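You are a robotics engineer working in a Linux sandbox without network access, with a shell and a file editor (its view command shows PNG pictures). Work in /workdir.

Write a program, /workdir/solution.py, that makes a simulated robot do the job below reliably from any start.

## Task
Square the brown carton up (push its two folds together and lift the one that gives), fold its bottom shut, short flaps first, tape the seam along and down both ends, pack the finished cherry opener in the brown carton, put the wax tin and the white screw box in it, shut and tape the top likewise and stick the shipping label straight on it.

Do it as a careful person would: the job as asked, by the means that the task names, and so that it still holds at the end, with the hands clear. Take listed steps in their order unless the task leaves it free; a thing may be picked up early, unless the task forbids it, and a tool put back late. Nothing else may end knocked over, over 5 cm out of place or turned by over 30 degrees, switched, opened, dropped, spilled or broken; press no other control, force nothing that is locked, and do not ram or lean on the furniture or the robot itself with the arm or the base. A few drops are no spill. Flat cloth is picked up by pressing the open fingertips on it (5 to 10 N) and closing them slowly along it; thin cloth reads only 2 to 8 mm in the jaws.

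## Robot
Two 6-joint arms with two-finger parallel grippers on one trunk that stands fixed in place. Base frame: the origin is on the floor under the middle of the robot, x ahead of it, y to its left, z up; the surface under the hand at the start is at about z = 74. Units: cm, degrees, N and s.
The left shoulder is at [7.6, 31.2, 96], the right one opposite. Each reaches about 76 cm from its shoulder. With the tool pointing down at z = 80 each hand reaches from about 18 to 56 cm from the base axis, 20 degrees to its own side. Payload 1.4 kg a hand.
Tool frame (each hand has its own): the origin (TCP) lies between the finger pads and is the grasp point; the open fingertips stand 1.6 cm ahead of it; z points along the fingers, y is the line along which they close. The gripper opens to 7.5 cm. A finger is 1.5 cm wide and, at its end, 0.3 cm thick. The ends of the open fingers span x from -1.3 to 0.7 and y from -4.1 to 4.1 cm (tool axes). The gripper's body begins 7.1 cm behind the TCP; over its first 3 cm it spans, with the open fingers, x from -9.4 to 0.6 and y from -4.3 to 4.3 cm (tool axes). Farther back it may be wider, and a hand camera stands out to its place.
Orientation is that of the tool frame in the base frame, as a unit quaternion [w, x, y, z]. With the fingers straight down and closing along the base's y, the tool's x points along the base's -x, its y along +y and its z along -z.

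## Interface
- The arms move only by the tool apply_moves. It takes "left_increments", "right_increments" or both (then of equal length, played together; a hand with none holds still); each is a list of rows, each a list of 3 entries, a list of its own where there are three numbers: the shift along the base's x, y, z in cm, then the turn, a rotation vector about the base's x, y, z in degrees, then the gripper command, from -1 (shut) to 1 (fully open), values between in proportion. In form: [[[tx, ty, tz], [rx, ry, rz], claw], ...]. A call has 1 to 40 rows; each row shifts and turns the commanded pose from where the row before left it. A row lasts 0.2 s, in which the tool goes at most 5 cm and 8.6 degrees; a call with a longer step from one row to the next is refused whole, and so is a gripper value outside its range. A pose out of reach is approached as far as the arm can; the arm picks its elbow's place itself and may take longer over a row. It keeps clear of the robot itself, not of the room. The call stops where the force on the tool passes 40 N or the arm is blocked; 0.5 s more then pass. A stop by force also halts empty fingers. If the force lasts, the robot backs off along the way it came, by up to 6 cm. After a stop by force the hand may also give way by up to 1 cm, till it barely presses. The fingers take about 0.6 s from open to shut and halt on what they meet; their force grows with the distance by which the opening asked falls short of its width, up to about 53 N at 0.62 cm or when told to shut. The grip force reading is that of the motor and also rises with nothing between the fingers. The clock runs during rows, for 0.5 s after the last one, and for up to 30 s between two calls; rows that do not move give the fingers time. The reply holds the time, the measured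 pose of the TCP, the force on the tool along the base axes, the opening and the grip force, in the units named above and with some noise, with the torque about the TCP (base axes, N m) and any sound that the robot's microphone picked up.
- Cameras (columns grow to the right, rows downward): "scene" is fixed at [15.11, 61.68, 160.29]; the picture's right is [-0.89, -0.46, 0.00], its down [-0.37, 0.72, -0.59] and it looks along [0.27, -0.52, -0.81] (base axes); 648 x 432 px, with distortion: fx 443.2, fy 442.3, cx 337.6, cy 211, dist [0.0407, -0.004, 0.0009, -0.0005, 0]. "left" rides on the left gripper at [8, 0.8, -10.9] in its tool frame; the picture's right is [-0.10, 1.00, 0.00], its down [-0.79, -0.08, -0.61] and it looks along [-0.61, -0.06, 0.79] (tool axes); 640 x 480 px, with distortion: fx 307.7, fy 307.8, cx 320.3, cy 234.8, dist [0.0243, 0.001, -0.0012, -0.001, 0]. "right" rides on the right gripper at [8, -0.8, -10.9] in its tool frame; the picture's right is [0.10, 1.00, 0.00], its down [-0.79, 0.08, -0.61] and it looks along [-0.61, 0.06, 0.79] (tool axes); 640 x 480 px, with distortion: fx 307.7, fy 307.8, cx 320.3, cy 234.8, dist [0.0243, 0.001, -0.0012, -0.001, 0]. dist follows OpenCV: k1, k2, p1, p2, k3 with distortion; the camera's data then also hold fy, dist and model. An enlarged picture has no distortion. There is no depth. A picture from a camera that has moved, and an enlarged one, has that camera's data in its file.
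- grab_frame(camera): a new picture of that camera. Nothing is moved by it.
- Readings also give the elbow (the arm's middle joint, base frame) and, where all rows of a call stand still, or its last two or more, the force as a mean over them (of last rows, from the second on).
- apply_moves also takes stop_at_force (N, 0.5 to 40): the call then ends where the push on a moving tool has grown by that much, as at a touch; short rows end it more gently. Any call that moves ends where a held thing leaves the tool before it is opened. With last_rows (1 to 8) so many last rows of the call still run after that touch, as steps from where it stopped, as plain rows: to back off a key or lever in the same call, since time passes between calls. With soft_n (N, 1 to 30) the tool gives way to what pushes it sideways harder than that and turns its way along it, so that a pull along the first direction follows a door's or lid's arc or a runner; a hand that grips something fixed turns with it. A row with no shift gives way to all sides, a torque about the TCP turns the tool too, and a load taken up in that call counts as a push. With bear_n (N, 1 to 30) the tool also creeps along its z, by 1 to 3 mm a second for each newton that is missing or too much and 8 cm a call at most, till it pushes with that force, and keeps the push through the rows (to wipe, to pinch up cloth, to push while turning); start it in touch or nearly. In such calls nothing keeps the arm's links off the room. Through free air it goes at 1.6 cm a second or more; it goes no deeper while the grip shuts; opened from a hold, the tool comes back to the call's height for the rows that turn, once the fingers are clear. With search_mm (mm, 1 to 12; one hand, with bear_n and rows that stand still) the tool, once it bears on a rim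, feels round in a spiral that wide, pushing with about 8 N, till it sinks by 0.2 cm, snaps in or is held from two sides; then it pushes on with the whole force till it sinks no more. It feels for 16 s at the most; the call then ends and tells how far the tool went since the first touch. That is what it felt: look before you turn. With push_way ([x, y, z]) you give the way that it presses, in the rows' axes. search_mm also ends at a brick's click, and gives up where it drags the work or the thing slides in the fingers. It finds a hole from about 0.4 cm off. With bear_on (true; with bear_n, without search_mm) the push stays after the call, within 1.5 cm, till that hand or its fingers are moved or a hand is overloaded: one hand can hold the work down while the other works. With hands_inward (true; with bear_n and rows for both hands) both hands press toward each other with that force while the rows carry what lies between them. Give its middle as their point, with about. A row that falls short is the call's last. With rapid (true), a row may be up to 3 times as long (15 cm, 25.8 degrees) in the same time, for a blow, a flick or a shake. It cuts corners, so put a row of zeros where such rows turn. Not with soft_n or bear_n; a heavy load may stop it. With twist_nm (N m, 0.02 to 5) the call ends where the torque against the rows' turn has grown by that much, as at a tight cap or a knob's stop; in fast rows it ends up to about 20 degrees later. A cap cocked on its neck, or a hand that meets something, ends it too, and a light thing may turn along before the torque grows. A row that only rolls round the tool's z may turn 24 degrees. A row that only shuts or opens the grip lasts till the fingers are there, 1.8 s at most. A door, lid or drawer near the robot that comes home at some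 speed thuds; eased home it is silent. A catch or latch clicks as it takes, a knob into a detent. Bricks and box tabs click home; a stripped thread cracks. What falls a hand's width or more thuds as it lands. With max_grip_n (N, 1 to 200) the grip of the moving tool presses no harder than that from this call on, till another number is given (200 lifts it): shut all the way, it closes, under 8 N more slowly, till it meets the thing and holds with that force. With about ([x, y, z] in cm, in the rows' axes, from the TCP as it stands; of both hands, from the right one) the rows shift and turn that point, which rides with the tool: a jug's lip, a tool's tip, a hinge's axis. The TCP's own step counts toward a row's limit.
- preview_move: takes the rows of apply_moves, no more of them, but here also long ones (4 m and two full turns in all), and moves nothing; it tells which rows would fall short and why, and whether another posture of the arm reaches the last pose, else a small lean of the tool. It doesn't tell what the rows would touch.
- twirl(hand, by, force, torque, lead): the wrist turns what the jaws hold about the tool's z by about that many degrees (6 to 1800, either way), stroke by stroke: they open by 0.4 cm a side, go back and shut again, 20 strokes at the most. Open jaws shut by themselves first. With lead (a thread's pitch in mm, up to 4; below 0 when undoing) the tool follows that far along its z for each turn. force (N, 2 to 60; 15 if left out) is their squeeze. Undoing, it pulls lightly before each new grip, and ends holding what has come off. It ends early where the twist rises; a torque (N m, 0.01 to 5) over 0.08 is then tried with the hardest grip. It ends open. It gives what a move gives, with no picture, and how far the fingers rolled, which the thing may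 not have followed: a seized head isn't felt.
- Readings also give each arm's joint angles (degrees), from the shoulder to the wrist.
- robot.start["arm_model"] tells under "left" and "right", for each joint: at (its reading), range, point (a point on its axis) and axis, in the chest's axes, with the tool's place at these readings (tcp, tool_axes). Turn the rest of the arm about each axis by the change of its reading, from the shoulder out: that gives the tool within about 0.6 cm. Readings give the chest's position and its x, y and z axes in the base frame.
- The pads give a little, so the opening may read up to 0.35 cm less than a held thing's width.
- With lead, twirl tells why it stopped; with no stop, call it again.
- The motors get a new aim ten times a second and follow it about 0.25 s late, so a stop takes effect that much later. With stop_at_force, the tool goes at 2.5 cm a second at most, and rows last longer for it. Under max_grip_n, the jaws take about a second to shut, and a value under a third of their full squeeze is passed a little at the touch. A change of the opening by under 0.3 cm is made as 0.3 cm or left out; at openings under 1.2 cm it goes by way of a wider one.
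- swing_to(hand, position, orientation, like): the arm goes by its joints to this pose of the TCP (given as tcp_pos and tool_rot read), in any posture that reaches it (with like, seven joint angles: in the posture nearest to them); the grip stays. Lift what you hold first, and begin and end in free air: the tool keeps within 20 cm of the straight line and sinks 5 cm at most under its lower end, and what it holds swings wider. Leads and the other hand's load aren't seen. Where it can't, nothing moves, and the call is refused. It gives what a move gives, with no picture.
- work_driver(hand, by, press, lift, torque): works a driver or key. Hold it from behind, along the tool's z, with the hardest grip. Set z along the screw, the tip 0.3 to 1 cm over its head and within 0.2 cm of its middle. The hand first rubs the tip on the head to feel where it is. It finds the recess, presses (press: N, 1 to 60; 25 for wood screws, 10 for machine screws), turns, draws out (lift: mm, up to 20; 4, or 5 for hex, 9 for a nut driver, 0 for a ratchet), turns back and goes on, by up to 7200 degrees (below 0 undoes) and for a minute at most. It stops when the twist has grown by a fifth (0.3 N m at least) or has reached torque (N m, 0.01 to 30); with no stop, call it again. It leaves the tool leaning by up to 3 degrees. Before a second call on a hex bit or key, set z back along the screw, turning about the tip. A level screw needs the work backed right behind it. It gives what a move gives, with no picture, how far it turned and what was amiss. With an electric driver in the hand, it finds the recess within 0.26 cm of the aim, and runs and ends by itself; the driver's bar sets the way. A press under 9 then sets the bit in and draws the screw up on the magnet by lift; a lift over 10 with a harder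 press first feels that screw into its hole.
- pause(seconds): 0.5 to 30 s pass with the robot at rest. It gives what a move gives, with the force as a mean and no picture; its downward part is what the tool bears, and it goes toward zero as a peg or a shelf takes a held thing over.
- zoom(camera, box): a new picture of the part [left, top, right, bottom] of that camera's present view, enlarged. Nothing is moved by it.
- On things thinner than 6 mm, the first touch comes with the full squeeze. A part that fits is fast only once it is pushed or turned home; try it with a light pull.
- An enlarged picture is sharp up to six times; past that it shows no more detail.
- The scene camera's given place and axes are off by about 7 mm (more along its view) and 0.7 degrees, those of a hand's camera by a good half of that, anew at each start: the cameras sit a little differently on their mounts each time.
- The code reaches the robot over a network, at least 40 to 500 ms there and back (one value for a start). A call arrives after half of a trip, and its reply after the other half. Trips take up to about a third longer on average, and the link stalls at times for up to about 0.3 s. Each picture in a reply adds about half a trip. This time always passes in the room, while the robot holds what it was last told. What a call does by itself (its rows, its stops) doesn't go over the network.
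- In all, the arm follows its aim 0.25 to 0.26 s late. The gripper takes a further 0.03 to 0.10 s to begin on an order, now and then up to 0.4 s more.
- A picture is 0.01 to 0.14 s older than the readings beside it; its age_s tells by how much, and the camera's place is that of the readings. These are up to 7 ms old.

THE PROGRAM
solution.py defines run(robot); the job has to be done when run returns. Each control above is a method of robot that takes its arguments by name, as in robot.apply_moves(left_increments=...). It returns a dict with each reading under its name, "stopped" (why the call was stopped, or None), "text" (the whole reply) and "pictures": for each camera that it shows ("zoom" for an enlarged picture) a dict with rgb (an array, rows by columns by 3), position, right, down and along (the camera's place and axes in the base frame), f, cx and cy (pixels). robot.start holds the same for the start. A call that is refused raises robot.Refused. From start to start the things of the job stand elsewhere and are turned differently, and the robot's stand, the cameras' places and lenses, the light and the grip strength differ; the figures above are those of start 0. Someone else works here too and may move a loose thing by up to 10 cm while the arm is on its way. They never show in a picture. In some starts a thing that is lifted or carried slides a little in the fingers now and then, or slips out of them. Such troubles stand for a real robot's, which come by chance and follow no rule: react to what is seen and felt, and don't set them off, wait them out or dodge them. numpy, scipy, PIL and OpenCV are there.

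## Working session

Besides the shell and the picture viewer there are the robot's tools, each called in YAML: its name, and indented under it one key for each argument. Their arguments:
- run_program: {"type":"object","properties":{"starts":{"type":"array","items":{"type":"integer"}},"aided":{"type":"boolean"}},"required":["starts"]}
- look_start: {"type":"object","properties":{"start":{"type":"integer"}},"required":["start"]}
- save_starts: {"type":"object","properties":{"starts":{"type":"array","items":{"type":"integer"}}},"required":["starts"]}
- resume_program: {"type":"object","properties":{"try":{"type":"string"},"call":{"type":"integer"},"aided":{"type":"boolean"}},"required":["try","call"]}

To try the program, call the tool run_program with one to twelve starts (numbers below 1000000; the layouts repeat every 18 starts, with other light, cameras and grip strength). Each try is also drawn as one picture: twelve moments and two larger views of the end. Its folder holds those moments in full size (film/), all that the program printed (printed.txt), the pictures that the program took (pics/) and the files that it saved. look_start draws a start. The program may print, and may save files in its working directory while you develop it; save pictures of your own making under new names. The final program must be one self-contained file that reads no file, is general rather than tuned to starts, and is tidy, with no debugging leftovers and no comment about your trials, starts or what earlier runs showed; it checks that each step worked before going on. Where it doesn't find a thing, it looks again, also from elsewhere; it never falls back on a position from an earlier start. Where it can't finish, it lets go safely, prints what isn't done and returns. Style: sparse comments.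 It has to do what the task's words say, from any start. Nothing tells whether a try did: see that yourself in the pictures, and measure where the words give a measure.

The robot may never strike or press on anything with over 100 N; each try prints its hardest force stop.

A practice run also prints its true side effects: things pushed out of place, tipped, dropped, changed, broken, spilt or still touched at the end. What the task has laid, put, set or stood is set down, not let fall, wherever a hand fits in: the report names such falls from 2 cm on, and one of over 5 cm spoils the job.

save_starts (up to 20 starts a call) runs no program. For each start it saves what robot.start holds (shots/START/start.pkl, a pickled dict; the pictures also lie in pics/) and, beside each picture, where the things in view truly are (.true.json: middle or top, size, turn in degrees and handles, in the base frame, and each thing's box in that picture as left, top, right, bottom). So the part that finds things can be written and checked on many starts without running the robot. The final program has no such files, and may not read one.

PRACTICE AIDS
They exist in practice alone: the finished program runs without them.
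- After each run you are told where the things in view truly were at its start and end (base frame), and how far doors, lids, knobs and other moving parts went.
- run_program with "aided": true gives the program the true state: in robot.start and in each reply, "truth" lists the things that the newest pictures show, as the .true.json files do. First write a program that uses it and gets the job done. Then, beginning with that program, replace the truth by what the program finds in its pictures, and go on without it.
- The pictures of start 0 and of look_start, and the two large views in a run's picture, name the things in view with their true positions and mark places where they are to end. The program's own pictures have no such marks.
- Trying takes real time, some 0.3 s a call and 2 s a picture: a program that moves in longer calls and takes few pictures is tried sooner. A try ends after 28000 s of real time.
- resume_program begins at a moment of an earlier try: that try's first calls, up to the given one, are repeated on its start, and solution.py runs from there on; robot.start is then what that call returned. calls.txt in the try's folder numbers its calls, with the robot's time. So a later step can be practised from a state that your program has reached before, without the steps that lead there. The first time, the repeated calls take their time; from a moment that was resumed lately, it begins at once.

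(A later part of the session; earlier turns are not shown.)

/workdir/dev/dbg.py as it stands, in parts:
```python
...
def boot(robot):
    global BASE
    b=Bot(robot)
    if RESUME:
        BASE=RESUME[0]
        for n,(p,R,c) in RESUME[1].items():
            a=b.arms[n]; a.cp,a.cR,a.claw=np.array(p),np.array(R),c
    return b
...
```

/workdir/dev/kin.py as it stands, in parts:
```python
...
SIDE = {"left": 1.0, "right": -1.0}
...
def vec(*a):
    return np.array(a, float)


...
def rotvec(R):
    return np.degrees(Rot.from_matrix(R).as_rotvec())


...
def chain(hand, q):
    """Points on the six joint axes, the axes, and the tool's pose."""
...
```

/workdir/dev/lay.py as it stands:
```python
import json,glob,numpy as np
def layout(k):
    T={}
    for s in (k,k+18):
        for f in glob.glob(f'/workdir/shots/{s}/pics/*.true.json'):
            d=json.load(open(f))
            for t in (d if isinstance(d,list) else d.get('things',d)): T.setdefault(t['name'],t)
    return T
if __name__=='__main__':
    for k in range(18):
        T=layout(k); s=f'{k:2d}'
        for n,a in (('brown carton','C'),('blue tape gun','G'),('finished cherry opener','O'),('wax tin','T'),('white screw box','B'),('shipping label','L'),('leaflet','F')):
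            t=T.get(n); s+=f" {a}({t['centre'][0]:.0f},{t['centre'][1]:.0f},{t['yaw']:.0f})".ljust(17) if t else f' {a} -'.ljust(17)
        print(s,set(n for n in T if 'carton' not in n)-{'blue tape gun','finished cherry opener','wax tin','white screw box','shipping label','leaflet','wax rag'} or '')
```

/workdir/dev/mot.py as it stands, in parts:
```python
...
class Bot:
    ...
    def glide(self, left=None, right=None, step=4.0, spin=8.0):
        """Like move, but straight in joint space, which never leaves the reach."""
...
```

```bash
cd /workdir/dev; cat kin.py mot.py dbg.py
```

```text
import numpy as np
from scipy.spatial.transform import Rotation as Rot

SIDE = {"left": 1.0, "right": -1.0}
R_HOME = np.array([[0.0, 0, 1], [0, 1, 0], [-1, 0, 0]])
DOWN = np.diag([-1.0, 1, -1])
Q_LO = np.array([-148.0, -88, 2, -88, -88, -118])
Q_HI = np.array([148.0, 118, 175, 88, 88, 118])
EX, EY, EZ = np.eye(3)


def vec(*a):
    return np.array(a, float)


def unit(v):
    return np.asarray(v, float) / np.linalg.norm(v)


def rot(axis, deg):
    return Rot.from_rotvec(unit(axis) * np.radians(deg)).as_matrix()


def rx(a):
    c, s = np.cos(np.radians(a)), np.sin(np.radians(a))
    return np.array([[1, 0, 0], [0, c, -s], [0, s, c]])


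def ry(a):
    c, s = np.cos(np.radians(a)), np.sin(np.radians(a))
    return np.array([[c, 0, s], [0, 1, 0], [-s, 0, c]])


def rz(a):
    c, s = np.cos(np.radians(a)), np.sin(np.radians(a))
    return np.array([[c, -s, 0], [s, c, 0], [0, 0, 1]])


def rotvec(R):
    return np.degrees(Rot.from_matrix(R).as_rotvec())


def turn(v):
    return Rot.from_rotvec(np.radians(v)).as_matrix()


def axes(z, x=None, y=None):
    z = unit(z)
    if x is None:
        x = np.cross(y, z)
    x = unit(x - z * np.dot(x, z))
    return np.column_stack([x, np.cross(z, x), z])


def chain(hand, q):
    """Points on the six joint axes, the axes, and the tool's pose."""
    R1 = rz(q[0])
    R2 = R1 @ ry(q[1])
    R3 = R2 @ ry(q[2] - 90)
    R4 = R3 @ ry(q[3])
    R5 = R4 @ rz(q[4])
    R = R5 @ rx(q[5]) @ R_HOME
    p1 = vec(6, 30 * SIDE[hand], 96)
    p2 = p1 + 2 * R1[:, 0]
    p3 = p2 + 26.4 * R2[:, 2]
    p4 = p3 + R3 @ vec(24.5, 0, 6)
    p5 = p4 + 7.4 * R4[:, 0]
    tcp = p5 + R @ vec(4.4, 0, 16.63)
    ax = np.array([EZ, R1[:, 1], R1[:, 1], R1[:, 1], R4[:, 2], R5[:, 0]])
    return np.array([p1, p2, p3, p4, p5, p5]), ax, tcp, R


def solve_arm(hand, p, R):
    """Joint angles for a tool pose and their margin to the limits (below 0: out of reach)."""
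    w = p - R @ vec(4.4, 0, 16.63) - vec(6, 30 * SIDE[hand], 96)
    q1 = np.degrees(np.arctan2(w[1], w[0]))
    M = rz(-q1) @ R @ R_HOME.T
    q5 = np.degrees(np.arcsin(np.clip(M[1, 0], -1, 1)))
    pitch = np.degrees(np.arctan2(-M[2, 0], M[0, 0]))
    q6 = np.degrees(np.arctan2(-M[1, 2], M[1, 1]))
    r = np.hypot(w[0], w[1]) - 2 - 7.4 * np.cos(np.radians(pitch))
    h = w[2] + 7.4 * np.sin(np.radians(pitch))
    a, b, d = 26.4, np.hypot(24.5, 6), np.hypot(r, h)
    inner = np.degrees(np.arccos(np.clip((a * a + b * b - d * d) / (2 * a * b), -1, 1)))
    lift = np.degrees(np.arccos(np.clip((a * a + d * d - b * b) / (2 * a * d), -1, 1)))
    q2 = np.degrees(np.arctan2(r, h)) - lift
    q3 = 180 - inner + np.degrees(np.arctan2(6, 24.5))
    q = vec(q1, q2, q3, pitch - q2 - q3 + 90, q5, q6)
    return q, min((q - Q_LO).min(), (Q_HI - q).min(), (a + b - d) * 6)


JOINT_GIVE = np.degrees(1 / vec(80, 80, 80, 10, 10, 10))


def loaded(hand, p, R, force, at, torque=(0, 0, 0)):
    """The pose to command so that the soft arm stands at p, R while it pushes at a point."""
    q, _ = solve_arm(hand, p, R)
    points, ax, p0, R0 = chain(hand, q)
    effort = np.cross(ax, (at - points) / 100) @ force + ax @ np.asarray(torque, float)
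    _, _, p1, R1 = chain(hand, q + effort * JOINT_GIVE)
    return p + p1 - p0, R1 @ R0.T @ R
import re


def quat(q):
    return Rot.from_quat([q[1], q[2], q[3], q[0]]).as_matrix()


class Arm:
    def __init__(self, name, reply):
        self.name = name
        self.read(reply)
        self.cp, self.cR, self.claw = self.p.copy(), self.R.copy(), 1.0

    def read(self, reply):
        n = self.name
        self.p = np.array(reply[n + "_tcp_pos"], float)
        self.R = quat(reply[n + "_tool_rot"])
        self.force = np.array(reply.get(n + "_mean force", reply[n + "_force"]), float)
        self.torque = np.array(reply[n + "_torque"], float)
        self.opening = reply[n + "_opening"]
        self.q = solve_arm(n, self.p, self.R)[0]


class Bot:
    def __init__(self, robot):
        self.robot = robot
        self.calls = 0
        first = robot.start
        if 'left_tcp_pos' not in first:
            first = robot.pause(seconds=0.5); self.calls += 1
        self.last = first
        self.L, self.R = Arm("left", first), Arm("right", first)
        self.arms = {"left": self.L, "right": self.R}

    def take(self, reply):
        self.last = reply
        self.calls += 1
        for a in self.arms.values():
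            a.read(reply)

    def move(self, left=None, right=None, step=3.0, spin=7.0, **opts):
        """Follow lists of (position, orientation[, claw]) with one hand or both in step."""
        paths = {n: p for n, p in (("left", left), ("right", right)) if p}
        now = {n: (self.arms[n].cp, self.arms[n].cR, self.arms[n].claw) for n in paths}
        poses = {n: [now[n]] for n in paths}
        for k in range(max(map(len, paths.values()))):
            goal, count = {}, 1
            for n, path in paths.items():
                w = path[min(k, len(path) - 1)]
                goal[n] = (np.asarray(w[0], float), w[1], w[2] if len(w) > 2 else now[n][2])
                count = max(count, np.linalg.norm(goal[n][0] - now[n][0]) / step,
                            np.linalg.norm(rotvec(goal[n][1] @ now[n][1].T)) / spin)
            count = int(np.ceil(count - 1e-6))
            for n in paths:
                (p0, R0, _), (p1, R1, c) = now[n], goal[n]
                v = rotvec(R1 @ R0.T)
                poses[n] += [(p0 + (p1 - p0) * i / count, turn(v * i / count) @ R0, c) for i in range(1, count + 1)]
            now = goal
        return self.play(poses, **opts)

    def glide(self, left=None, right=None, step=4.0, spin=8.0):
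        """Like move, but straight in joint space, which never leaves the reach."""
        paths = {}
        count = max(len(left or ()), len(right or ()))
        for n, path in (("left", left), ("right", right)):
            if path:
                a = self.arms[n]
                q0, claw, paths[n] = solve_arm(n, a.cp, a.cR)[0], a.claw, []
                for k in range(count):
                    w = path[min(k, len(path) - 1)]
                    q1, claw = solve_arm(n, w[0], w[1])[0], w[2] if len(w) > 2 else claw
                    paths[n].append((q0, np.clip(q1, Q_LO, Q_HI), claw))
                    q0 = paths[n][-1][1]
        out = {n: [] for n in paths}
        for k in range(count):
            parts = int(np.ceil(max(np.linalg.norm(p[k][1] - p[k][0]) for p in paths.values()) / 13)) or 1
            for n, p in paths.items():
                q0, q1, claw = p[k]
                out[n] += [chain(n, q0 + (q1 - q0) * i / parts)[2:] + (claw,) for i in range(1, parts + 1)]
        return self.move(step=step, spin=spin, **out)

    def play(self, poses, **opts):
        total = len(next(iter(poses.values()))) - 1
        for s in range(0, total, 40):
            e = min(s + 40, total)
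            rows = {n + "_increments": [[(b[0] - a[0]).tolist(), rotvec(b[1] @ a[1].T).tolist(), float(b[2])]
                                        for a, b in zip(P[s:e], P[s + 1:e + 1])] for n, P in poses.items()}
            reply = self.robot.apply_moves(**rows, **opts)
            self.take(reply)
            short = dict(re.findall(r"(left|right) hand out of reach.*?row (\d+)", reply["text"]))
            if short:
                e = s + max(map(int, short.values()))
            for n, P in poses.items():
                a = self.arms[n]
                a.cp, a.cR, a.claw = P[e]
                if reply["stopped"] or n in short or "bear_n" in opts or "soft_n" in opts:
                    a.cp, a.cR = a.p.copy(), a.R.copy()
            self.log(reply, poses)
            if reply["stopped"] or short:
                return reply["stopped"] or "out of reach"
        return None

    def log(self, reply, poses):
        pass

import time, json, pickle, os
from PIL import Image
np.set_printoptions(precision=1,suppress=True,linewidth=200)
KNOWN=('t','stopped','text','truth','pictures','chest position','chest axes')
def TR(b): return {t['name'].replace('brown carton ','').replace('brown ',''):t for t in b.last.get('truth',[])}
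def cstate(b):
    T=TR(b); s=''
    if 'carton' in T: c=T['carton']; s+=f"C{c['centre']} y{c['yaw']} t{c['tilt']} "
    for n in ['left wall','left bottom flap','right bottom flap','front bottom flap','back bottom flap','left top flap','right top flap','front top flap','back top flap']:
        if n in T: s+=''.join(w[0] for w in n.split()[:2])+f"={T[n]['now']:.0f} "
    return s
LOG=[]; STRICT=True
def _log(self,reply,poses):
    s=f"#{self.calls+BASE} t{reply['t']:.0f} "
    for n in poses:
        a=self.arms[n]
        s+=f"{n[0].upper()}{a.p} e{a.p-a.cp} r{np.linalg.norm(rotvec(a.R@a.cR.T)):.1f} F{a.force.round(0)} o{a.opening} "
    ex={k:v for k,v in reply.items() if k not in KNOWN and not k.startswith(('left_','right_')) and 'joints allow' not in k and 'stops so far' not in k}
    print(' '.join(s.split()).replace('[ ','['),reply['stopped'] or '',ex or '',flush=True)
    LOG.append((self.calls+BASE,{n:(a.cp,a.cR,a.claw) for n,a in self.arms.items()},{k:v for k,v in reply.items() if k!='pictures'}))
    pickle.dump(LOG,open('log.pkl','wb'))
    if STRICT and (reply['stopped'] or 'out of reach' in reply['text']): shot(self,'abort'); raise SystemExit
Bot.log=_log
BASE=0
def shot(b,name,cam='scene',at=None,r=30):
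    if at is None:
        rep=b.robot.grab_frame(camera=cam); p=rep['pictures'][cam]
    else:
        if cam=='scene':
            if not hasattr(b,'scam'): b.scam=b.robot.start['pictures'].get('scene')
            if b.scam is None: b.scam=b.robot.grab_frame(camera=cam)['pictures'][cam]; b.calls+=1
            c=b.scam
        else:
            c=b.robot.grab_frame(camera=cam)['pictures'][cam]; b.calls+=1
        H,W=c['rgb'].shape[:2]
        d=np.array(at)-c['position']; z=d@c['along']
        u,v,s=c['cx']+c['f']*(d@c['right'])/z,c['cy']+c['f']*(d@c['down'])/z,c['f']/z*r
        rep=b.robot.zoom(camera=cam,box=[int(max(0,u-s)),int(max(0,v-s*H/W)),int(min(W,u+s)),int(min(H,v+s*H/W))]); p=rep['pictures']['zoom']
    b.calls+=1
    if 'truth' in rep: b.last=dict(b.last,truth=rep['truth'])
    print('    ->',b.calls+BASE,name,cstate(b))
    nm=f"s{b.calls+BASE:03d}_{name}"
    Image.fromarray(p['rgb']).save(nm+'.png')
    pickle.dump(dict({k:v for k,v in p.items() if k!='rgb'},truth=rep.get('truth'),cam=cam,arms={n:(a.p,a.R,a.opening) for n,a in b.arms.items()}),open(nm+'.pkl','wb'))
    return p
RESUME=None
def boot(robot):
    global BASE
    b=Bot(robot)
    if RESUME:
        BASE=RESUME[0]
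        for n,(p,R,c) in RESUME[1].items():
            a=b.arms[n]; a.cp,a.cR,a.claw=np.array(p),np.array(R),c
    return b
import atexit
def _quiet(): print(' '*2500)
atexit.register(_quiet)
```

```bash
cd /workdir/dev; cat com.py; cat mk.py dry.py last.sh; cat exp15.py
```

```text
TIP=vec(-0.3,0,1.6)
def tip(p,R,c=None):
    return (np.array(p)-R@TIP,R) if c is None else (np.array(p)-R@TIP,R,c)
def track(b,left=None,right=None,gain=1.0,zfree=(),**kw):
    w={}
    for n,t in (('left',left),('right',right)):
        if t is None: continue
        a=b.arms[n]
        dp=(a.cp-a.p)*gain; dr=rotvec(a.cR@a.R.T)*gain
        p=t[0]+dp; R=turn(dr)@t[1]
        w[n]=[(p,R)+tuple(t[2:])]
    return b.move(**w,**kw)
def peek(b):
    rep=b.robot.grab_frame(camera='scene'); b.calls+=1
    b.last=dict(b.last,truth=rep['truth']); print('    ->',cstate(b))
def push(hand,P,R,F,c=None):
    p,R1=loaded(hand,np.array(P)-R@TIP,R,np.array(F,float),np.array(P))
    return (p,R1) if c is None else (p,R1,c)
def tp(a): return a.p+a.R@TIP
def gun(b):
    T=TR(b); g=T.get('blue tape gun'); print('     ',[v for k,v in g.items() if k not in('box','name','size')] if g else None,[ (n,t) for n,t in T.items() if 'tape' in n and 'gun' not in n])
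def view_pose(hand,eye,target,off=15,rolls=range(-180,180,10)):
    best=None; d=unit(np.array(target,float)-eye)
    for r in rolls:
        R=rot(d,r)@axes(d,x=vec(-0.01,0,-1))@ry(off)
        p=np.array(eye)-R@vec(8,0.8*SIDE[hand],-10.9); m=solve_arm(hand,p,R)[1]-abs(r)*0.05
        if (p+R@TIP)[2]>77 and (best is None or m>best[0]): best=(m,p,R)
    print('view margin',best[0])
    return best[1:]
def loaded2(hand,p,R,loads,torque=(0,0,0)):
    F=sum(np.array(f,float) for f,_ in loads); M=sum(np.cross((np.array(a)-p)/100,f) for f,a in loads)+np.array(torque)
    return loaded(hand,p,R,F,p,M)
BE=0
RG=axes(vec(np.sin(np.radians(BE)),0,-np.cos(np.radians(BE))),x=EX); PG=vec(-19,3.45,-0.6)
GV=lambda t: rx(-t)@np.column_stack([-EZ,-EY,-EX])
def hold(P,t,F=(0,0,0),Y=np.eye(3)):
    P=np.array(P,float); G=Y@GV(t)
    return loaded2('right',P+G@PG,G@RG,[(vec(0,0,4.0),P+G@vec(-12,4.5,-0.3)),(F,P)])
def roller(b):
    G=b.R.R@RG.T; P=b.R.p-G@PG
    print('      roller',P,'tilt',round(np.degrees(np.arctan2(-G[1,0],-G[2,0])),1),'axis',G[:,2].round(2).tolist(),'M',b.R.torque.round(2).tolist()); return P
def side_pose(hand,C,Y,psi,gap,F,al=35,c=1,ψs=None):
    s=SIDE[hand]
    R=Y@ry(psi)@axes(vec(np.sin(np.radians(al)),-s*np.cos(np.radians(al)),0),y=-s*EZ)
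    return push(hand,np.array(C)+Y@vec(0,s*(15.5+gap),0),R,Y@vec(0,-s*F,0.7 if F else 0),c)
def both(b,seq,**kw):
    return b.move(left=[side_pose('left',*s) for s in seq],right=[side_pose('right',*s) for s in seq],**kw)
def lean(hand,psi,side,sg):
    s=SIDE[hand]; a=np.radians(side)
    return ry(psi)@axes(vec(np.cos(a),-s*np.sin(a),0),y=sg*s*EZ)
def sc(a): return np.sin(np.radians(a)),np.cos(np.radians(a))
def chk(**p):
    print('   margins',{n:np.array([solve_arm(n,w[0],w[1])[1] for w in P]).round(0).tolist() for n,P in p.items()}); return p
def felt(a,at):
    qc=solve_arm(a.name,a.cp,a.cR)[0]; pts,ax,_,_=chain(a.name,a.q)
    w=1/vec(0.5,0.8,0.8,0.08,0.08,0.08)
    J=np.cross(ax,(at-pts)/100)
    return np.linalg.lstsq(J*w[:,None],(qc-a.q)/JOINT_GIVE*w,rcond=None)[0]
def cpose(b,d):
    if type(b.robot).__name__=='Mock': return vec(*d[:2],94.6),rz(d[2])
    peek(b); c=TR(b)['carton']; Y=rz(c['yaw']+90); C=np.array(c['centre'])+Y@vec(8.4,0,0); C[2]=94.6
    return C,Y
def find_view(hand,target,ok,score,n=20000):
    rs=np.random.RandomState(0); best=None
    for q in rs.uniform(vec(-80,-50,20,-80,-80,-110),vec(80,80,160,80,80,110),(n,6)):
        pts,_,p,R=chain(hand,q); eye=p+R@vec(8,0,-10.9)
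        if unit(target-eye)@R@vec(-0.61,0,0.79)>0.87 and p[2]>82 and eye[2]>82 and ok(pts,p,eye):
            s=score(eye)
            if best is None or s>best[0]: best=(s,p,R,eye)
    print('view',best[3],best[1]); return best[1:3]
def true_roller(b):
    if type(b.robot).__name__=='Mock': return
    C,Y=cpose(b,None); g=TR(b)['blue tape gun']; c=Y.T@(np.array(g['centre'])-C); d=Y.T@(np.array(g['handles'][0])-g['centre'])
    t=np.degrees(np.arctan2(d[1],d[2]))-10.3; P=c+GV(t)@vec(14.1,-5.1,0); P[0]-=d[0]*1.4
    print('      TRUE roller',P,'t',round(t))
"""mk.py exp.py [run call] : builds solution.py for an experiment (optionally for a resume)"""
import sys,pickle,glob
src=''.join(open(f'/workdir/dev/{f}').read() for f in ['kin.py','mot.py','dbg.py'])
files=[a for a in sys.argv[1:] if a.endswith('.py')]; rest=[a for a in sys.argv[1:] if not a.endswith('.py')]
if rest:
    run=glob.glob(f'/workdir/runs/{int(rest[0]):03d}_*')[0]; call=int(rest[1])
    L=pickle.load(open(glob.glob(run+'/**/log.pkl',recursive=True)[0],'rb'))
    e=[x for x in L if x[0]<=call][-1]
    src+='\nRESUME='+repr((call,{n:(p.tolist(),R.tolist(),c) for n,(p,R,c) in e[1].items()}))+'\n'
for f in files: src+=open('/workdir/dev/'+f).read()
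open('/workdir/solution.py','w').write(src)
"""dry run of solution.py against an ideal robot: prints joint margins per call"""
import sys,io,contextlib,numpy as np,os,pickle,glob
os.chdir('/tmp'); ns={}; exec(open('/workdir/solution.py').read().replace('atexit.register(_quiet)',''),ns)
Rot=ns['Rot']; out=sys.stdout
class Mock:
    dry=True
    def __init__(s):
        s.s={n:[np.array(p),np.array(R)] for n,(p,R,c) in ns['RESUME'][1].items()}; s.k=0; s.start=s.rep()
    def rep(s):
        r=dict(t=0,stopped=None,text='',pictures={})
        for n,(p,R) in s.s.items():
            q=Rot.from_matrix(R).as_quat(); r.update({n+'_tcp_pos':p,n+'_tool_rot':[q[3],*q[:3]],n+'_force':[0,0,0],n+'_torque':[0,0,0],n+'_opening':2.2})
        return r
    def pause(s,**k): return s.rep()
    def apply_moves(s,**k):
        f=sys._getframe()
        while f.f_code.co_name!='run': f=f.f_back
        o=''
        for n in s.s:
            m=[]
            for d,r,c in k.get(n+'_increments',[]):
                s.s[n]=[s.s[n][0]+d,ns['turn'](r)@s.s[n][1]]; m.append(ns['solve_arm'](n,*s.s[n]))
            if m:
                q,v=min(m,key=lambda x:x[1]); o+=f" {n[0]}{v:.0f}"+(str(q.round().astype(int).tolist()) if v<6 else '')
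        print(f"{f.f_lineno-f.f_code.co_firstlineno}:{o}",end=' |',file=out); return s.rep()
for f in ('shot','peek','gun'): ns[f]=lambda *a,**k:None
ns['Bot'].log=lambda *a:None
with contextlib.redirect_stdout(io.StringIO()): ns['run'](Mock())
print()
#!/bin/bash
# last.sh [cols width pattern]
cd /workdir; R=$(ls -d runs/* | tail -1); cut -c1-260 $R/printed.txt | tail -${N:-70}; F=$(ls $R/${3:-s[0-9]*}.png 2>/dev/null); [ -n "$F" ] && python3 dev/mont.py dev/m.png ${1:-3} ${2:-520} $F; date
def inhand(b):
    if type(b.robot).__name__=='Mock': return
    g=TR(b).get('blue tape gun')
    if not g: return
    a=b.R; c=a.R.T@(np.array(g['centre'])-a.p); h=a.R.T@(np.array(g['handles'][0])-a.p); d=c-h
    print('      handle pt in tool',h,'angle',round(np.degrees(np.arctan2(d[2],-d[0]))),'grip',b.last['right_grip_force'],'foot',g['foot_top_z'])
def run(robot):
    b=boot(robot)
    g=TR(b)['blue tape gun']; gun(b)
    G=rz(g['yaw']); O=np.array(g['centre'])+G@vec(14.1,-5.1,0)
    h=O+G@vec(-24,3.45,-0.3)
    R=lambda p: G@ry(p-90)@DOWN
    b.move(right=[(h+vec(0,0,8),R(90),0.3),(h,R(90))])
    b.glide(left=[view_pose('left',vec(36,12,98),h+vec(0,0,12),off=25)])
    track(b,right=(h,R(90)))
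    b.move(right=[(b.R.cp,b.R.cR,-1)],max_grip_n=GRIP)
    for z,p in ((0,90),(6,88),(13,80),(20,70),(27,60),(29,45),(29,30),(29,15),(29,5)):
        b.move(right=[(h+vec(z*0.15,z*0.3,z),R(p))],step=1,spin=4)
        shot(b,'a','left'); inhand(b)
    b.move(right=[(b.R.cp,b.R.cR,-1)],max_grip_n=200)
    shot(b,'a','right'); inhand(b)
GRIP=8
```

View /workdir/start0/pics/000_scene.png

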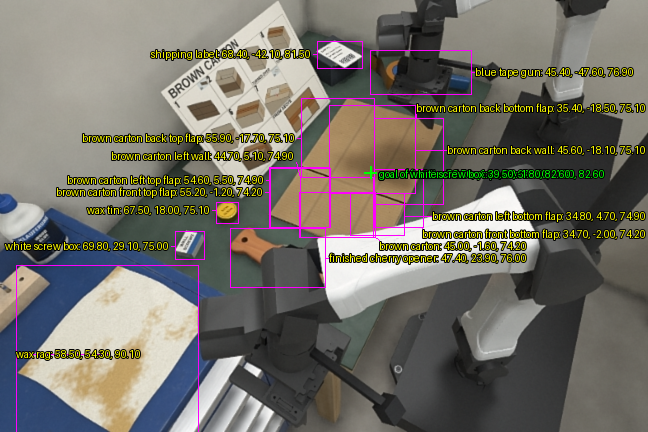

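View /workdir/dev/m.png

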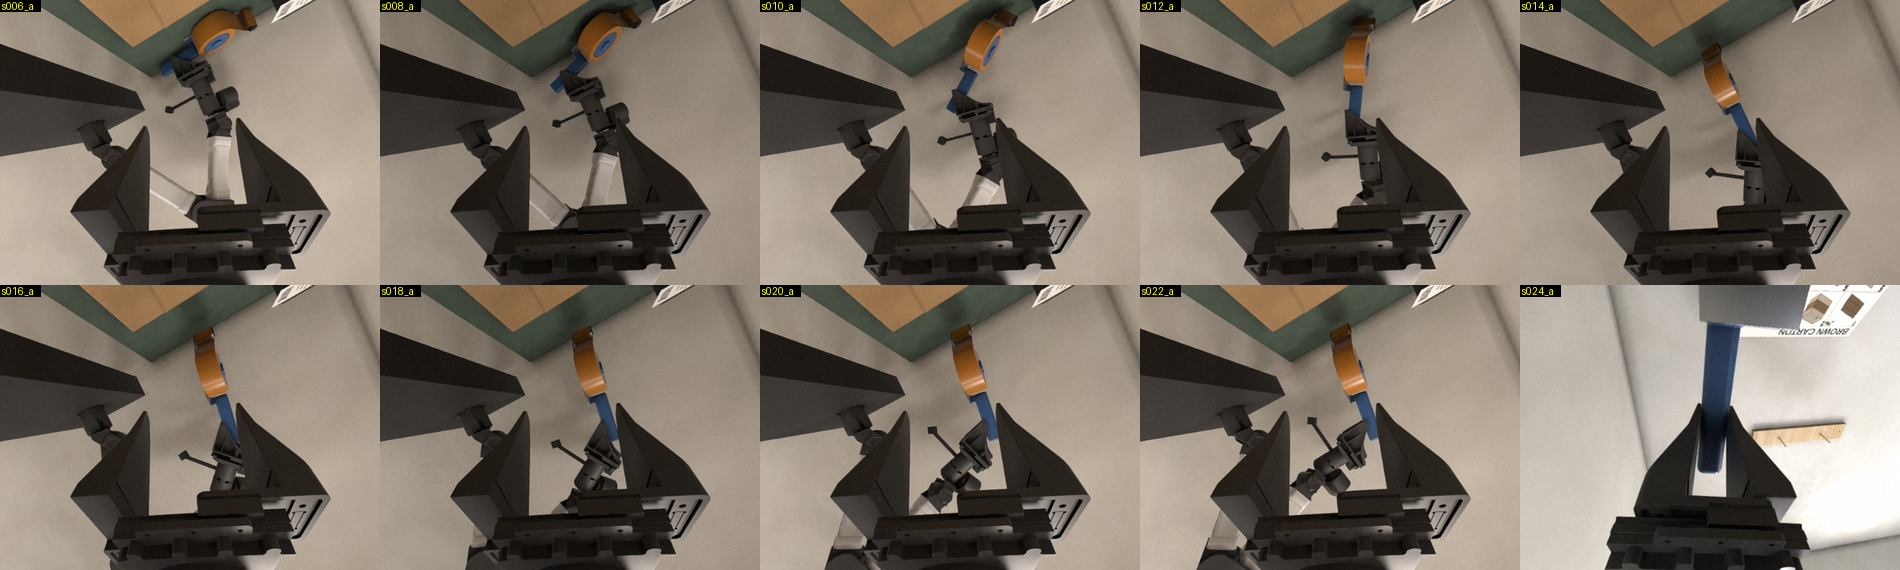

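```bash
cd /workdir/dev; python3 lay.py; cat exp12.py exp13.py exp14.py; cat ../shots/0/pics/*scene.true.json | head -c 6000
```

```text
 0 C(45,-2,-88)     G(45,-48,10)     O(47,24,175)     T(68,18,78)      B(70,29,-77)     L(68,-42,-106)   F -              
 1 C(29,5,-83)      G(30,-38,10)     O(27,33,-180)    T(48,42,-175)    B(49,34,23)      L(54,-35,-85)    F(56,8,-89)      
 2 C(46,3,-97)      G(45,-38,10)     O(42,32,-177)    T(61,27,-13)     B(73,37,-45)     L(76,-35,-105)   F(73,-3,-91)     
 3 C(31,-8,-78)     G -              O(32,24,-175)    T(59,26,79)      B(54,17,-101)    L(56,-46,-56)    F(61,-13,-90)    
 4 C(34,-3,-90)     G -              O(34,24,180)     T(63,22,-179)    B(63,31,-32)     L(60,-44,-90)    F(68,-12,-90)    {'disc magnet'}
 5 C(47,12,-93)     G(45,-33,10)     O(44,42,-179)    T(69,30,39)      B(77,39,-104)    L(76,-30,-125)   F -              
 6 C(40,2,-81)      G(40,-38,10)     O(37,37,177)     T(57,32,-9)      B(70,27,-30)     L(64,-37,-98)    F(69,-4,-83)     
 7 C(34,2,-90)      G(35,-43,10)     O(42,32,-2)      T(62,25,-37)     B(54,-6,114)     L(60,-39,-90)    F(68,-7,-90)     
 8 C(31,2,-86)      G(30,-38,10)     O(30,34,179)     T(58,39,-120)    B(52,27,43)      L(62,-35,-93)    F(59,-2,-85)     
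 9 C(40,12,-90)     G(40,-33,10)     O(39,39,180)     T(60,28,12)      B(69,40,-148)    L(64,-29,-90)    F -              
10 C(36,-8,-96)     G(35,-48,10)     O(31,22,-179)    T(50,25,150)     B(63,28,23)      L(65,-46,-81)    F(64,-12,-97)    
11 C(38,3,-77)      G -              O(46,30,179)     T(67,32,132)     B(66,17,-1)      L(77,-39,-85)    F -              
12 C(34,7,-90)      G(35,-38,10)     O(34,34,180)     T(61,24,100)     B(62,38,-37)     L(60,-34,-90)    F(68,-2,-90)     
13 C(40,-3,-90)     G(40,-48,10)     O(39,24,180)     T(59,30,144)     B(59,1,-70)      L(64,-44,-90)    F(73,-12,-90)    
14 C(36,0,-96)      G(40,-43,10)     O(40,31,174)     T(60,29,-141)    B(64,19,111)     L(63,-39,-77)    F(70,-8,-90)     
15 C(42,10,-89)     G(45,-33,10)     O(45,42,179)     T(69,33,88)      B(74,41,-51)     L(69,-33,-74)    F -              
16 C(42,4,-76)      G(40,-38,10)     O(37,38,-179)    T(68,38,-147)    B(57,31,116)     L(72,-36,-66)    F -              
17 C(40,2,-90)      G(40,-43,10)     O(39,29,180)     T(59,36,-170)    B(69,25,140)     L(64,-39,-90)    F -              
def run(robot):
    b=boot(robot); C,Y=cpose(b,(38.35,-2.4,-10))
    def at(C,Y,z,fz=0,v=3,c=0.5): return push('left',C+Y@vec(0,v,z),Y@lean('left',90,38,1),(0,0,-fz),c)
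    b.move(left=[at(C,Y,8.5),at(C,Y,6)],right=[(b.R.cp+vec(0,-3,10),b.R.cR),(vec(36,-28,104),lean('right',60,30,1))])
    for z,F in ((4,2),(3,5),(2,8),(1,10),(0.3,13)):
        b.move(left=[at(C,Y,z,F)],step=0.7); peek(b); print('   ',Y.T@(tp(b.L)-C),felt(b.L,tp(b.L)))
    shot(b,'l','scene',C,30); gun(b)
    for f in (0.25,0.5,0.75,1):
        b.move(left=[at(C+vec(0,5,0)*f,rz(-10+30*f),0.3,13)],step=0.5,spin=3); peek(b); print('   ',tp(b.L),felt(b.L,tp(b.L)))
    shot(b,'l','scene',C,30); gun(b)
def run(robot):
    b=boot(robot); C,Y=cpose(b,(37.25,0.6,-6))
    def at(C,Y,z,fz=0,v=4,c=0.5): return push('left',C+Y@vec(0,v,z),Y@lean('left',90,38,1),(0,0,-fz),c)
    b.move(left=[at(C,Y,6,0),at(C,Y,6,0,-3),at(C,Y,3.3,3,-3)],step=1)
    b.move(left=[at(vec(42,1,94.6),rz(8),3.3,3,-3)],step=0.5,spin=2)
    b.move(left=[at(vec(41.5,1,94.6),rz(8),6,0,-3)],step=1)
    C,Y=cpose(b,(40.5,0,0))
    b.move(left=[at(C,Y,6,0),at(C,Y,3,5),at(C,Y,0.3,16)],step=1)
    C,Y=cpose(b,(40.5,0,0))
    b.move(right=[hold(C+Y@vec(0,-19,-5),0,Y=Y)]); roller(b)
    shot(b,'a','scene',C,35);gun(b)
    def go(v,z,t,F,step=0.7):
        b.move(right=[hold(C+Y@vec(0,v,z),t,Y@vec(*F),Y)],step=step); P=roller(b)
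        print('      felt',felt(b.R,P),'rel',Y.T@(P-C))
    go(-16.6,-5,0,(0,0,0))
    go(-15.6,-5,0,(0,6,0))
    shot(b,'a','scene',C+vec(0,-15,0),15);gun(b)
    go(-15.6,-3,0,(0,6,0))
    go(-15.8,-1,0,(0,4,0))
    shot(b,'a','scene',C+vec(0,-15,0),15);gun(b)
    go(-16.6,3,0,(0,0,0))
    shot(b,'a','scene',C+vec(0,-15,0),15);gun(b)
    go(-12,3,10,(0,0,0))
    go(-12,1.2,10,(0,0,-8))
    go(-8,1.2,10,(0,2,-8))
    go(-8,5,0,(0,0,0))
    shot(b,'a','scene',C+vec(0,-15,0),15);gun(b)
def run(robot):
    b=boot(robot); C,Y=cpose(b,(38.5,-10.3,0))
    def go(v,z,t,F,step=0.7):
        b.move(right=[hold(C+Y@vec(0.5,v,z),t,Y@vec(*F),Y)],step=step); P=b.R.p-b.R.R@RG.T@PG
        print('      rel',Y.T@(P-C),felt(b.R,P))
    go(18.5,-2.5,15,(0,0,0))
    go(16,-2.5,15,(0,0,0)); true_roller(b)
    go(15,-2.5,0,(0,0,0)); true_roller(b)
    shot(b,'a','left',C+vec(0,15,-2),15)
    C,Y=cpose(b,(38.5,-10.3,0))
    go(17.5,-5.5,10,(0,0,0)); true_roller(b)
    go(17.5,-6,10,(0,0,-8)); true_roller(b)
    for f in (1,2,3,4.5):
        go(17,-6,10,(0,-f,-8)); true_roller(b)
    shot(b,'a','left',C+vec(0,15,-2),15)
    go(19,-4,35,(0,0,0))
    for v in (20,21,22,23,24,25): go(v,-4,35,(0,0,0))
    go(21,8,5,(0,0,0),2)
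    shot(b,'a','left',C+vec(0,15,-2),15)
{"time_s": 0.0, "things": [{"name": "brown carton", "centre": [45.0, -1.6, 74.2], "size": [30.0, 12.1, 0.4], "yaw": -88.0, "tilt": 0, "foot_top_z": [74.0, 74.3], "box": [299, 192, 375, 237]}, {"name": "finished cherry opener", "centre": [47.4, 23.9, 76.0], "size": [28.0, 14.6, 4.1], "yaw": 175.0, "tilt": 0, "foot_top_z": [74.0, 78.1], "handles": [[44.0, 24.3, 77.2]], "box": [230, 228, 325, 287]}, {"name": "brown carton inside", "top": [39.5, -1.8, 82.6], "size": [28.8, 15.3], "yaw": -88.0}, {"name": "wax tin", "centre": [67.5, 18.0, 75.1], "size": [5.0, 5.0, 2.2], "yaw": 78.0, "tilt": 0, "foot_top_z": [74.0, 76.2], "box": [216, 202, 238, 223]}, {"name": "white screw box", "centre": [69.8, 29.1, 75.0], "size": [5.5, 4.0, 2.0], "yaw": -77.0, "tilt": 0, "foot_top_z": [74.0, 76.0], "box": [175, 231, 204, 259]}, {"name": "shipping label", "centre": [68.4, -42.1, 81.5], "size": [7.6, 11.4, 0.0], "yaw": -106.0, "tilt": 0, "foot_top_z": [81.4, 81.6], "box": [317, 41, 362, 68]}, {"name": "brown carton back bottom flap", "centre": [35.4, -18.5, 75.1], "handles": [[32.2, -23.5, 75.1]], "moves": "turns", "axis": [0.04, -1.0, 0.0], "pivot": [39.6, -18.3, 75.1], "now": 0.0, "shut_open": [90.0, 0.0], "box": [374, 118, 443, 204]}, {"name": "brown carton front bottom flap", "centre": [34.7, -2.0, 74.2], "handles": [[31.2, 2.7, 74.2]], "moves": "turns", "axis": [-0.04, 1.0, 0.0], "pivot": [38.9, -1.9, 74.2], "now": 0.0, "shut_open": [90.0, 0.0], "box": [374, 169, 423, 227]}, {"name": "brown carton back wall", "centre": [45.6, -18.1, 75.1], "moves": "turns", "axis": [-1.0, -0.04, 0.0], "pivot": [46.3, -33.1, 74.9], "now": 178.0, "shut_open": [90.0, 0.0], "box": [329, 105, 415, 193]}, {"name": "brown carton left bottom flap", "centre": [34.8, 4.7, 74.9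], "handles": [[31.6, 2.0, 74.9]], "moves": "turns", "axis": [0.04, -1.0, 0.03], "pivot": [39.0, 4.9, 74.9], "now": 0.0, "shut_open": [90.0, 0.0], "box": [350, 193, 404, 235]}, {"name": "brown carton left wall", "centre": [44.7, 5.1, 74.9], "moves": "turns", "axis": [-1.0, -0.04, 0.0], "pivot": [45.0, -3.1, 75.0], "now": 2.0, "shut_open": [90.0, 0.0], "box": [300, 177, 373, 237]}, {"name": "brown carton back top flap", "centre": [55.9, -17.7, 75.1], "handles": [[59.2, -17.5, 75.1]], "moves": "turns", "axis": [-0.04, 1.0, 0.0], "pivot": [51.7, -17.8, 75.1], "now": 0.0, "shut_open": [90.0, 0.0], "box": [301, 98, 374, 177]}, {"name": "wax rag", "centre": [58.5, 54.3, 90.1], "corners": [[68.6, 64.9, 90.1], [47.7, 64.8, 90.1], [47.8, 44.1, 90.1], [68.7, 44.1, 90.1]], "top_z": 90.3, "own_corners": [[47.7, 64.8, 90.1], [47.8, 44.1, 90.1], [68.7, 44.1, 90.1], [68.6, 64.9, 90.1]], "lies_open": 1.0, "box": [16, 265, 198, 440]}, {"name": "brown carton front top flap", "centre": [55.2, -1.2, 74.2], "handles": [[58.6, -1.1, 74.2]], "moves": "turns", "axis": [0.04, -1.0, 0.0], "pivot": [51.0, -1.4, 74.2], "now": 0.0, "shut_open": [90.0, 0.0], "box": [269, 167, 329, 227]}, {"name": "brown carton left top flap", "centre": [54.6, 5.5, 74.9], "handles": [[57.9, 5.7, 74.9]], "moves": "turns", "axis": [-0.04, 1.0, -0.03], "pivot": [50.4, 5.4, 74.9], "now": 0.0, "shut_open": [90.0, 0.0], "box": [270, 168, 330, 227]}, {"name": "blue tape gun", "centre": [45.4, -47.6, 76.9], "size": [30.7, 12.5, 5.8], "yaw": 10.0, "tilt": 0, "foot_top_z": [74.0, 79.8], "handles": [[36.5, -50.9, 76.9]], "box": [370, 50, 471, 94]}]}
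```

```bash
cd /workdir/dev; cat > exp16.py <<'EOF'
def run(robot):
    b=boot(robot); rs=np.random.RandomState(1); out=[]
    q0={'left':vec(-10,10,95,20,0,0),'right':vec(10,10,95,20,0,0)}
    b.glide(left=[chain('left',q0['left'])[2:]],right=[chain('right',q0['right'])[2:]])
    t0=time.time()
    for k in range(420):
        mode=k%4
        P={}
        while True:
            q={n:rs.uniform(vec(20,-40,30,-70,-80,-110),vec(85,75,165,80,80,110))*vec(-SIDE[n],1,1,1,1,1) for n in SIDE}
            if mode==3:
                q['left']=q0['left']; q['right']=rs.uniform(vec(-50,-85,110,-80,-80,-110),vec(115,30,174,80,80,110))
                c=chain('right',q['right'])
                if min(c[2][0],c[0][4,0])<14: break
            else:
                c={n:chain(n,q[n]) for n in SIDE}
                A=np.vstack([c['left'][0][2:5],c['left'][2]]); B=np.vstack([c['right'][0][2:5],c['right'][2]])
                if np.linalg.norm(A[:,None]-B,axis=2).min()<10: break
        rows={}
        for n in SIDE:
            P[n]=[q0[n]+(q[n]-q0[n])*(1-(1-i/40)**1.3) for i in range(41)]
            W=[chain(n,x)[2:] for x in P[n]]
            rows[n+'_increments']=[[(y[0]-x[0]).tolist(),rotvec(y[1]@x[1].T).tolist(),1.0] for x,y in zip(W,W[1:])]
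        try: r=robot.preview_move(**rows); txt=r['text']
        except robot.Refused as e: txt='REF '+str(e); r={}
        out.append((P,txt))
        if k<5: print(txt[:900],[x for x in r if x!='text'],time.time()-t0)
        if k%20==0 or k==419: pickle.dump(out,open('prev.pkl','wb'))
EOF
cd ..; python3 dev/mk.py com.py exp16.py
```

```text
(no output)
```

run_program:
  starts: [17]
  aided: true

```text
start 17: the program ran to its end; ended at 62 s after 421 calls; force stops 0; side effects: none; picture: runs/044_start17/film.png
truly, at the start (base frame, cm): brown carton middle [39.5, 2.2, 74.2], turned -90.0 degrees; finished cherry opener middle [39.0, 29.0, 76.0], turned 180.0 degrees; brown carton inside top [34.0, 2.2, 82.6], turned -90.0 degrees; wax tin middle [58.8, 35.8, 75.1], turned -170.0 degrees; white screw box middle [69.3, 25.4, 75.0], turned 140.0 degrees; shipping label middle [64.5, -39.0, 81.5], turned -90.0 degrees; brown carton back bottom flap middle [29.2, -14.2, 75.1], turned to 0.0 degrees (shut 90.0, open 0.0); brown carton back wall middle [39.5, -14.2, 75.1], turned to 178.0 degrees (shut 90.0, open 0.0); brown carton front bottom flap middle [29.2, 2.2, 74.2], turned to 0.0 degrees (shut 90.0, open 0.0); brown carton left wall middle [39.5, 9.0, 74.9], turned to 2.0 degrees (shut 90.0, open 0.0); brown carton left bottom flap middle [29.6, 9.0, 74.9], turned to 0.0 degrees (shut 90.0, open 0.0); brown carton back top flap middle [49.8, -14.2, 75.1], turned to 0.0 degrees (shut 90.0, open 0.0); brown carton left top flap middle [49.4, 9.0, 74.9], turned to 0.0 degrees (shut 90.0, open 0.0); brown carton front top flap middle [49.8, 2.2, 74.2], turned to 0.0 degrees (shut 90.0, open 0.0); blue tape gun middle [40.4,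 -42.6, 76.9], turned 10.0 degrees; wax rag middle [53.5, 59.3, 90.1], its own corners [[42.7, 69.8, 90.1], [42.8, 49.1, 90.1], [63.7, 49.1, 90.1], [63.6, 69.9, 90.1]], 100% lying open
truly, at the end (base frame, cm): brown carton middle [39.5, 2.2, 74.2], turned -90.0 degrees; finished cherry opener middle [39.0, 29.0, 76.0], turned 180.0 degrees; brown carton inside top [34.0, 2.2, 82.6], turned -90.0 degrees; wax tin middle [58.8, 35.8, 75.1], turned -170.0 degrees; white screw box middle [69.3, 25.4, 75.0], turned 140.0 degrees; shipping label middle [64.5, -39.0, 81.5], turned -90.0 degrees; brown carton back top flap middle [49.8, -14.2, 75.1], turned to 0.0 degrees (shut 90.0, open 0.0); leaflet middle [72.9, -7.0, 87.3], turned -90.0 degrees; brown carton left top flap middle [49.4, 9.0, 74.9], turned to 0.0 degrees (shut 90.0, open 0.0); brown carton back wall middle [39.5, -14.2, 75.1], turned to 178.0 degrees (shut 90.0, open 0.0); label feeder middle [67.1, -39.0, 77.7], turned -90.0 degrees; brown carton left wall middle [39.5, 9.0, 74.9], turned to 2.0 degrees (shut 90.0, open 0.0); blue tape gun middle [40.4, -42.6, 76.9], turned 10.0 degrees; brown carton front top flap middle [49.8, 2.2, 74.2], turned to 0.0 degrees (shut 90.0, open 0.0); brown carton back bottom flap middle [29.2, -14.2, 75.1], turned to 0.0 degrees (shut 90.0, open 0.0); glue bottle middle [76.8, 52.0, 98.7], turned -90.0 degrees
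truly, parts that move: brown carton back bottom flap turns from 90 (shut) to 0 (open) degrees: 0 at the start, 0 to 0 on the way, 0 at the end; brown carton back wall turns from 90 (shut) to 0 (open) degrees: 178 at the start, 178 to 178 on the way, 178 at the end; brown carton front bottom flap turns from 90 (shut) to 0 (open) degrees: 0 at the start, 0 to 0 on the way, 0 at the end; brown carton left wall turns from 90 (shut) to 0 (open) degrees: 2 at the start, 2 to 2 on the way, 2 at the end; brown carton left bottom flap turns from 90 (shut) to 0 (open) degrees: 0 at the start, 0 to 0 on the way, 0 at the end; brown carton back top flap turns from 90 (shut) to 0 (open) degrees: 0 at the start, 0 to 0 on the way, 0 at the end; brown carton left top flap turns from 90 (shut) to 0 (open) degrees: 0 at the start, 0 to 0 on the way, 0 at the end; brown carton front top flap turns from 90 (shut) to 0 (open) degrees: 0 at the start, 0 to 0 on the way, 0 at the end
```

```bash
cd /workdir; cut -c1-900 runs/044*/printed.txt | head -8; python3 - <<'EOF'
import pickle,re,collections
o=pickle.load(open('runs/044_start17/prev.pkl','rb'))
c=collections.Counter(re.sub(r'-?[\d.]+','N',t)[:260] for P,t in o)
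for k,v in c.most_common(14): print(v,k)
EOF
```

```text
#1 t3 L[54.2 21.5 103.7] e[-0. 0. -0.4] r0.8 F[-3. 1. -1.] o7.51 R[54.2 -21.5 103.8] e[0. -0. -0.3] r0.6 F[-1. -1. -1.] o7.51  
left hand would fall short: row 23, 24, 25, 26, 27, 28, 29, 30, 31, 32, 33, 34, 35, 36 (row 23: the arm would meet the other arm; short by 0.5 cm and 1.0 degrees; another posture of the arm reaches the last pose) ['stopped', 'left hand would fall short', 'truth', 'pictures'] 0.38001465797424316
left hand would fall short: row 27, 28, 29, 30, 31, 32, 33, 34, 35, 36, 37, 38, 39, 40 (row 27: the arm would meet the other arm; short by 1.8 cm and 3.0 degrees; no clear posture reaches the last pose from here)
right hand would fall short: row 29 (row 29: the arm would meet the other arm; short by 1.1 cm and 2.0 degrees; no clear posture reaches the last pose from here) ['stopped', 'left hand would fall short', 'right hand would fall short', 'truth', 'pictures'] 0.9172708988189697
every row is in reach ['stopped', 'every row is in reach', 'truth', 'pictures'] 1.1649863719940186
right hand would fall short: row 20, 21, 22, 23, 24, 25, 26, 27, 28, 29, 30, 31, 32, 33, 34, 35, 36, 37, 38, 39, 40 (row 20: the arm would meet the robot's body; short by 0.3 cm and 1.0 degrees; no clear posture reaches the last pose from here) ['stopped', 'right hand would fall short', 'truth', 'pictures'] 1.6449310779571533
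left hand would fall short: row 27, 28, 29, 30, 31, 32, 33, 34, 35, 36, 37, 38, 39, 40 (row 27: the arm would meet the other arm; short by 0.9 cm and 1.0 degrees; another posture of the arm reaches the last pose)
right hand would fall short: row 26 (row 26: the arm would meet the robot's body; short by 0.5 cm and 1.0 degrees; no clear posture reaches the last pose from here) ['stopped', 'left hand would fall short', 'right hand would fall short', 'truth', 'pictures'] 2.15441632270813
128 every row is in reach
22 left hand would fall short: row N, N (row N: the arm would meet the other arm; short by N cm and N degrees; another posture of the arm reaches the last pose)
right hand would fall short: row N (row N: the arm would meet the other arm; short by N cm and N degre
14 left hand would fall short: row N (row N: the arm would meet the other arm; short by N cm and N degrees; another posture of the arm reaches the last pose)
13 left hand would fall short: row N, N (row N: the arm would meet the other arm; short by N cm and N degrees; another posture of the arm reaches the last pose)
right hand would fall short: row N, N (row N: the arm would meet the other arm; short by N cm and N de
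13 left hand would fall short: row N (row N: the arm would meet the other arm; short by N cm and N degrees; another posture of the arm reaches the last pose)
right hand would fall short: row N (row N: the arm would meet the other arm; short by N cm and N degrees;
12 left hand would fall short: row N, N (row N: the arm would meet the other arm; short by N cm and N degrees; no clear posture reaches the last pose from here; it does with the tool turned by [N, N, N] degrees about the base axes)
right hand would fall short: ro
9 right hand would fall short: row N (row N: the arm would meet the other arm; short by N cm and N degrees; another posture of the arm reaches the last pose)
7 left hand would fall short: row N (row N: the arm would meet the other arm; short by N cm and N degrees; another posture of the arm reaches the last pose)
right hand would fall short: row N, N (row N: the arm would meet the other arm; short by N cm and N degre
6 left hand would fall short: row N, N (row N: the arm would meet the other arm; short by N cm and N degrees; no clear posture reaches the last pose from here)
right hand would fall short: row N, N (row N: the arm would meet the other arm; short by N cm and N de
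6 left hand would fall short: row N, N, N (row N: the arm would meet the other arm; short by N cm and N degrees; another posture of the arm reaches the last pose)
right hand would fall short: row N (row N: the arm would meet the other arm; short by N cm and N de
6 left hand would fall short: row N (row N: the arm would meet the other arm; short by N cm and N degrees; no clear posture reaches the last pose from here; it does with the tool turned by [N, N, N] degrees about the base axes)
right hand would fall short: row N
5 right hand would fall short: row N, N (row N: the arm would meet the other arm; short by N cm and N degrees; another posture of the arm reaches the last pose)
5 left hand would fall short: row N, N (row N: the arm would meet the other arm; short by N cm and N degrees; no clear posture reaches the last pose from here)
right hand would fall short: row N (row N: the arm would meet the other arm; short by N cm and N degre
4 right hand would fall short: row N, N, N (row N: the arm would meet the other arm; short by N cm and N degrees; another posture of the arm reaches the last pose)
```

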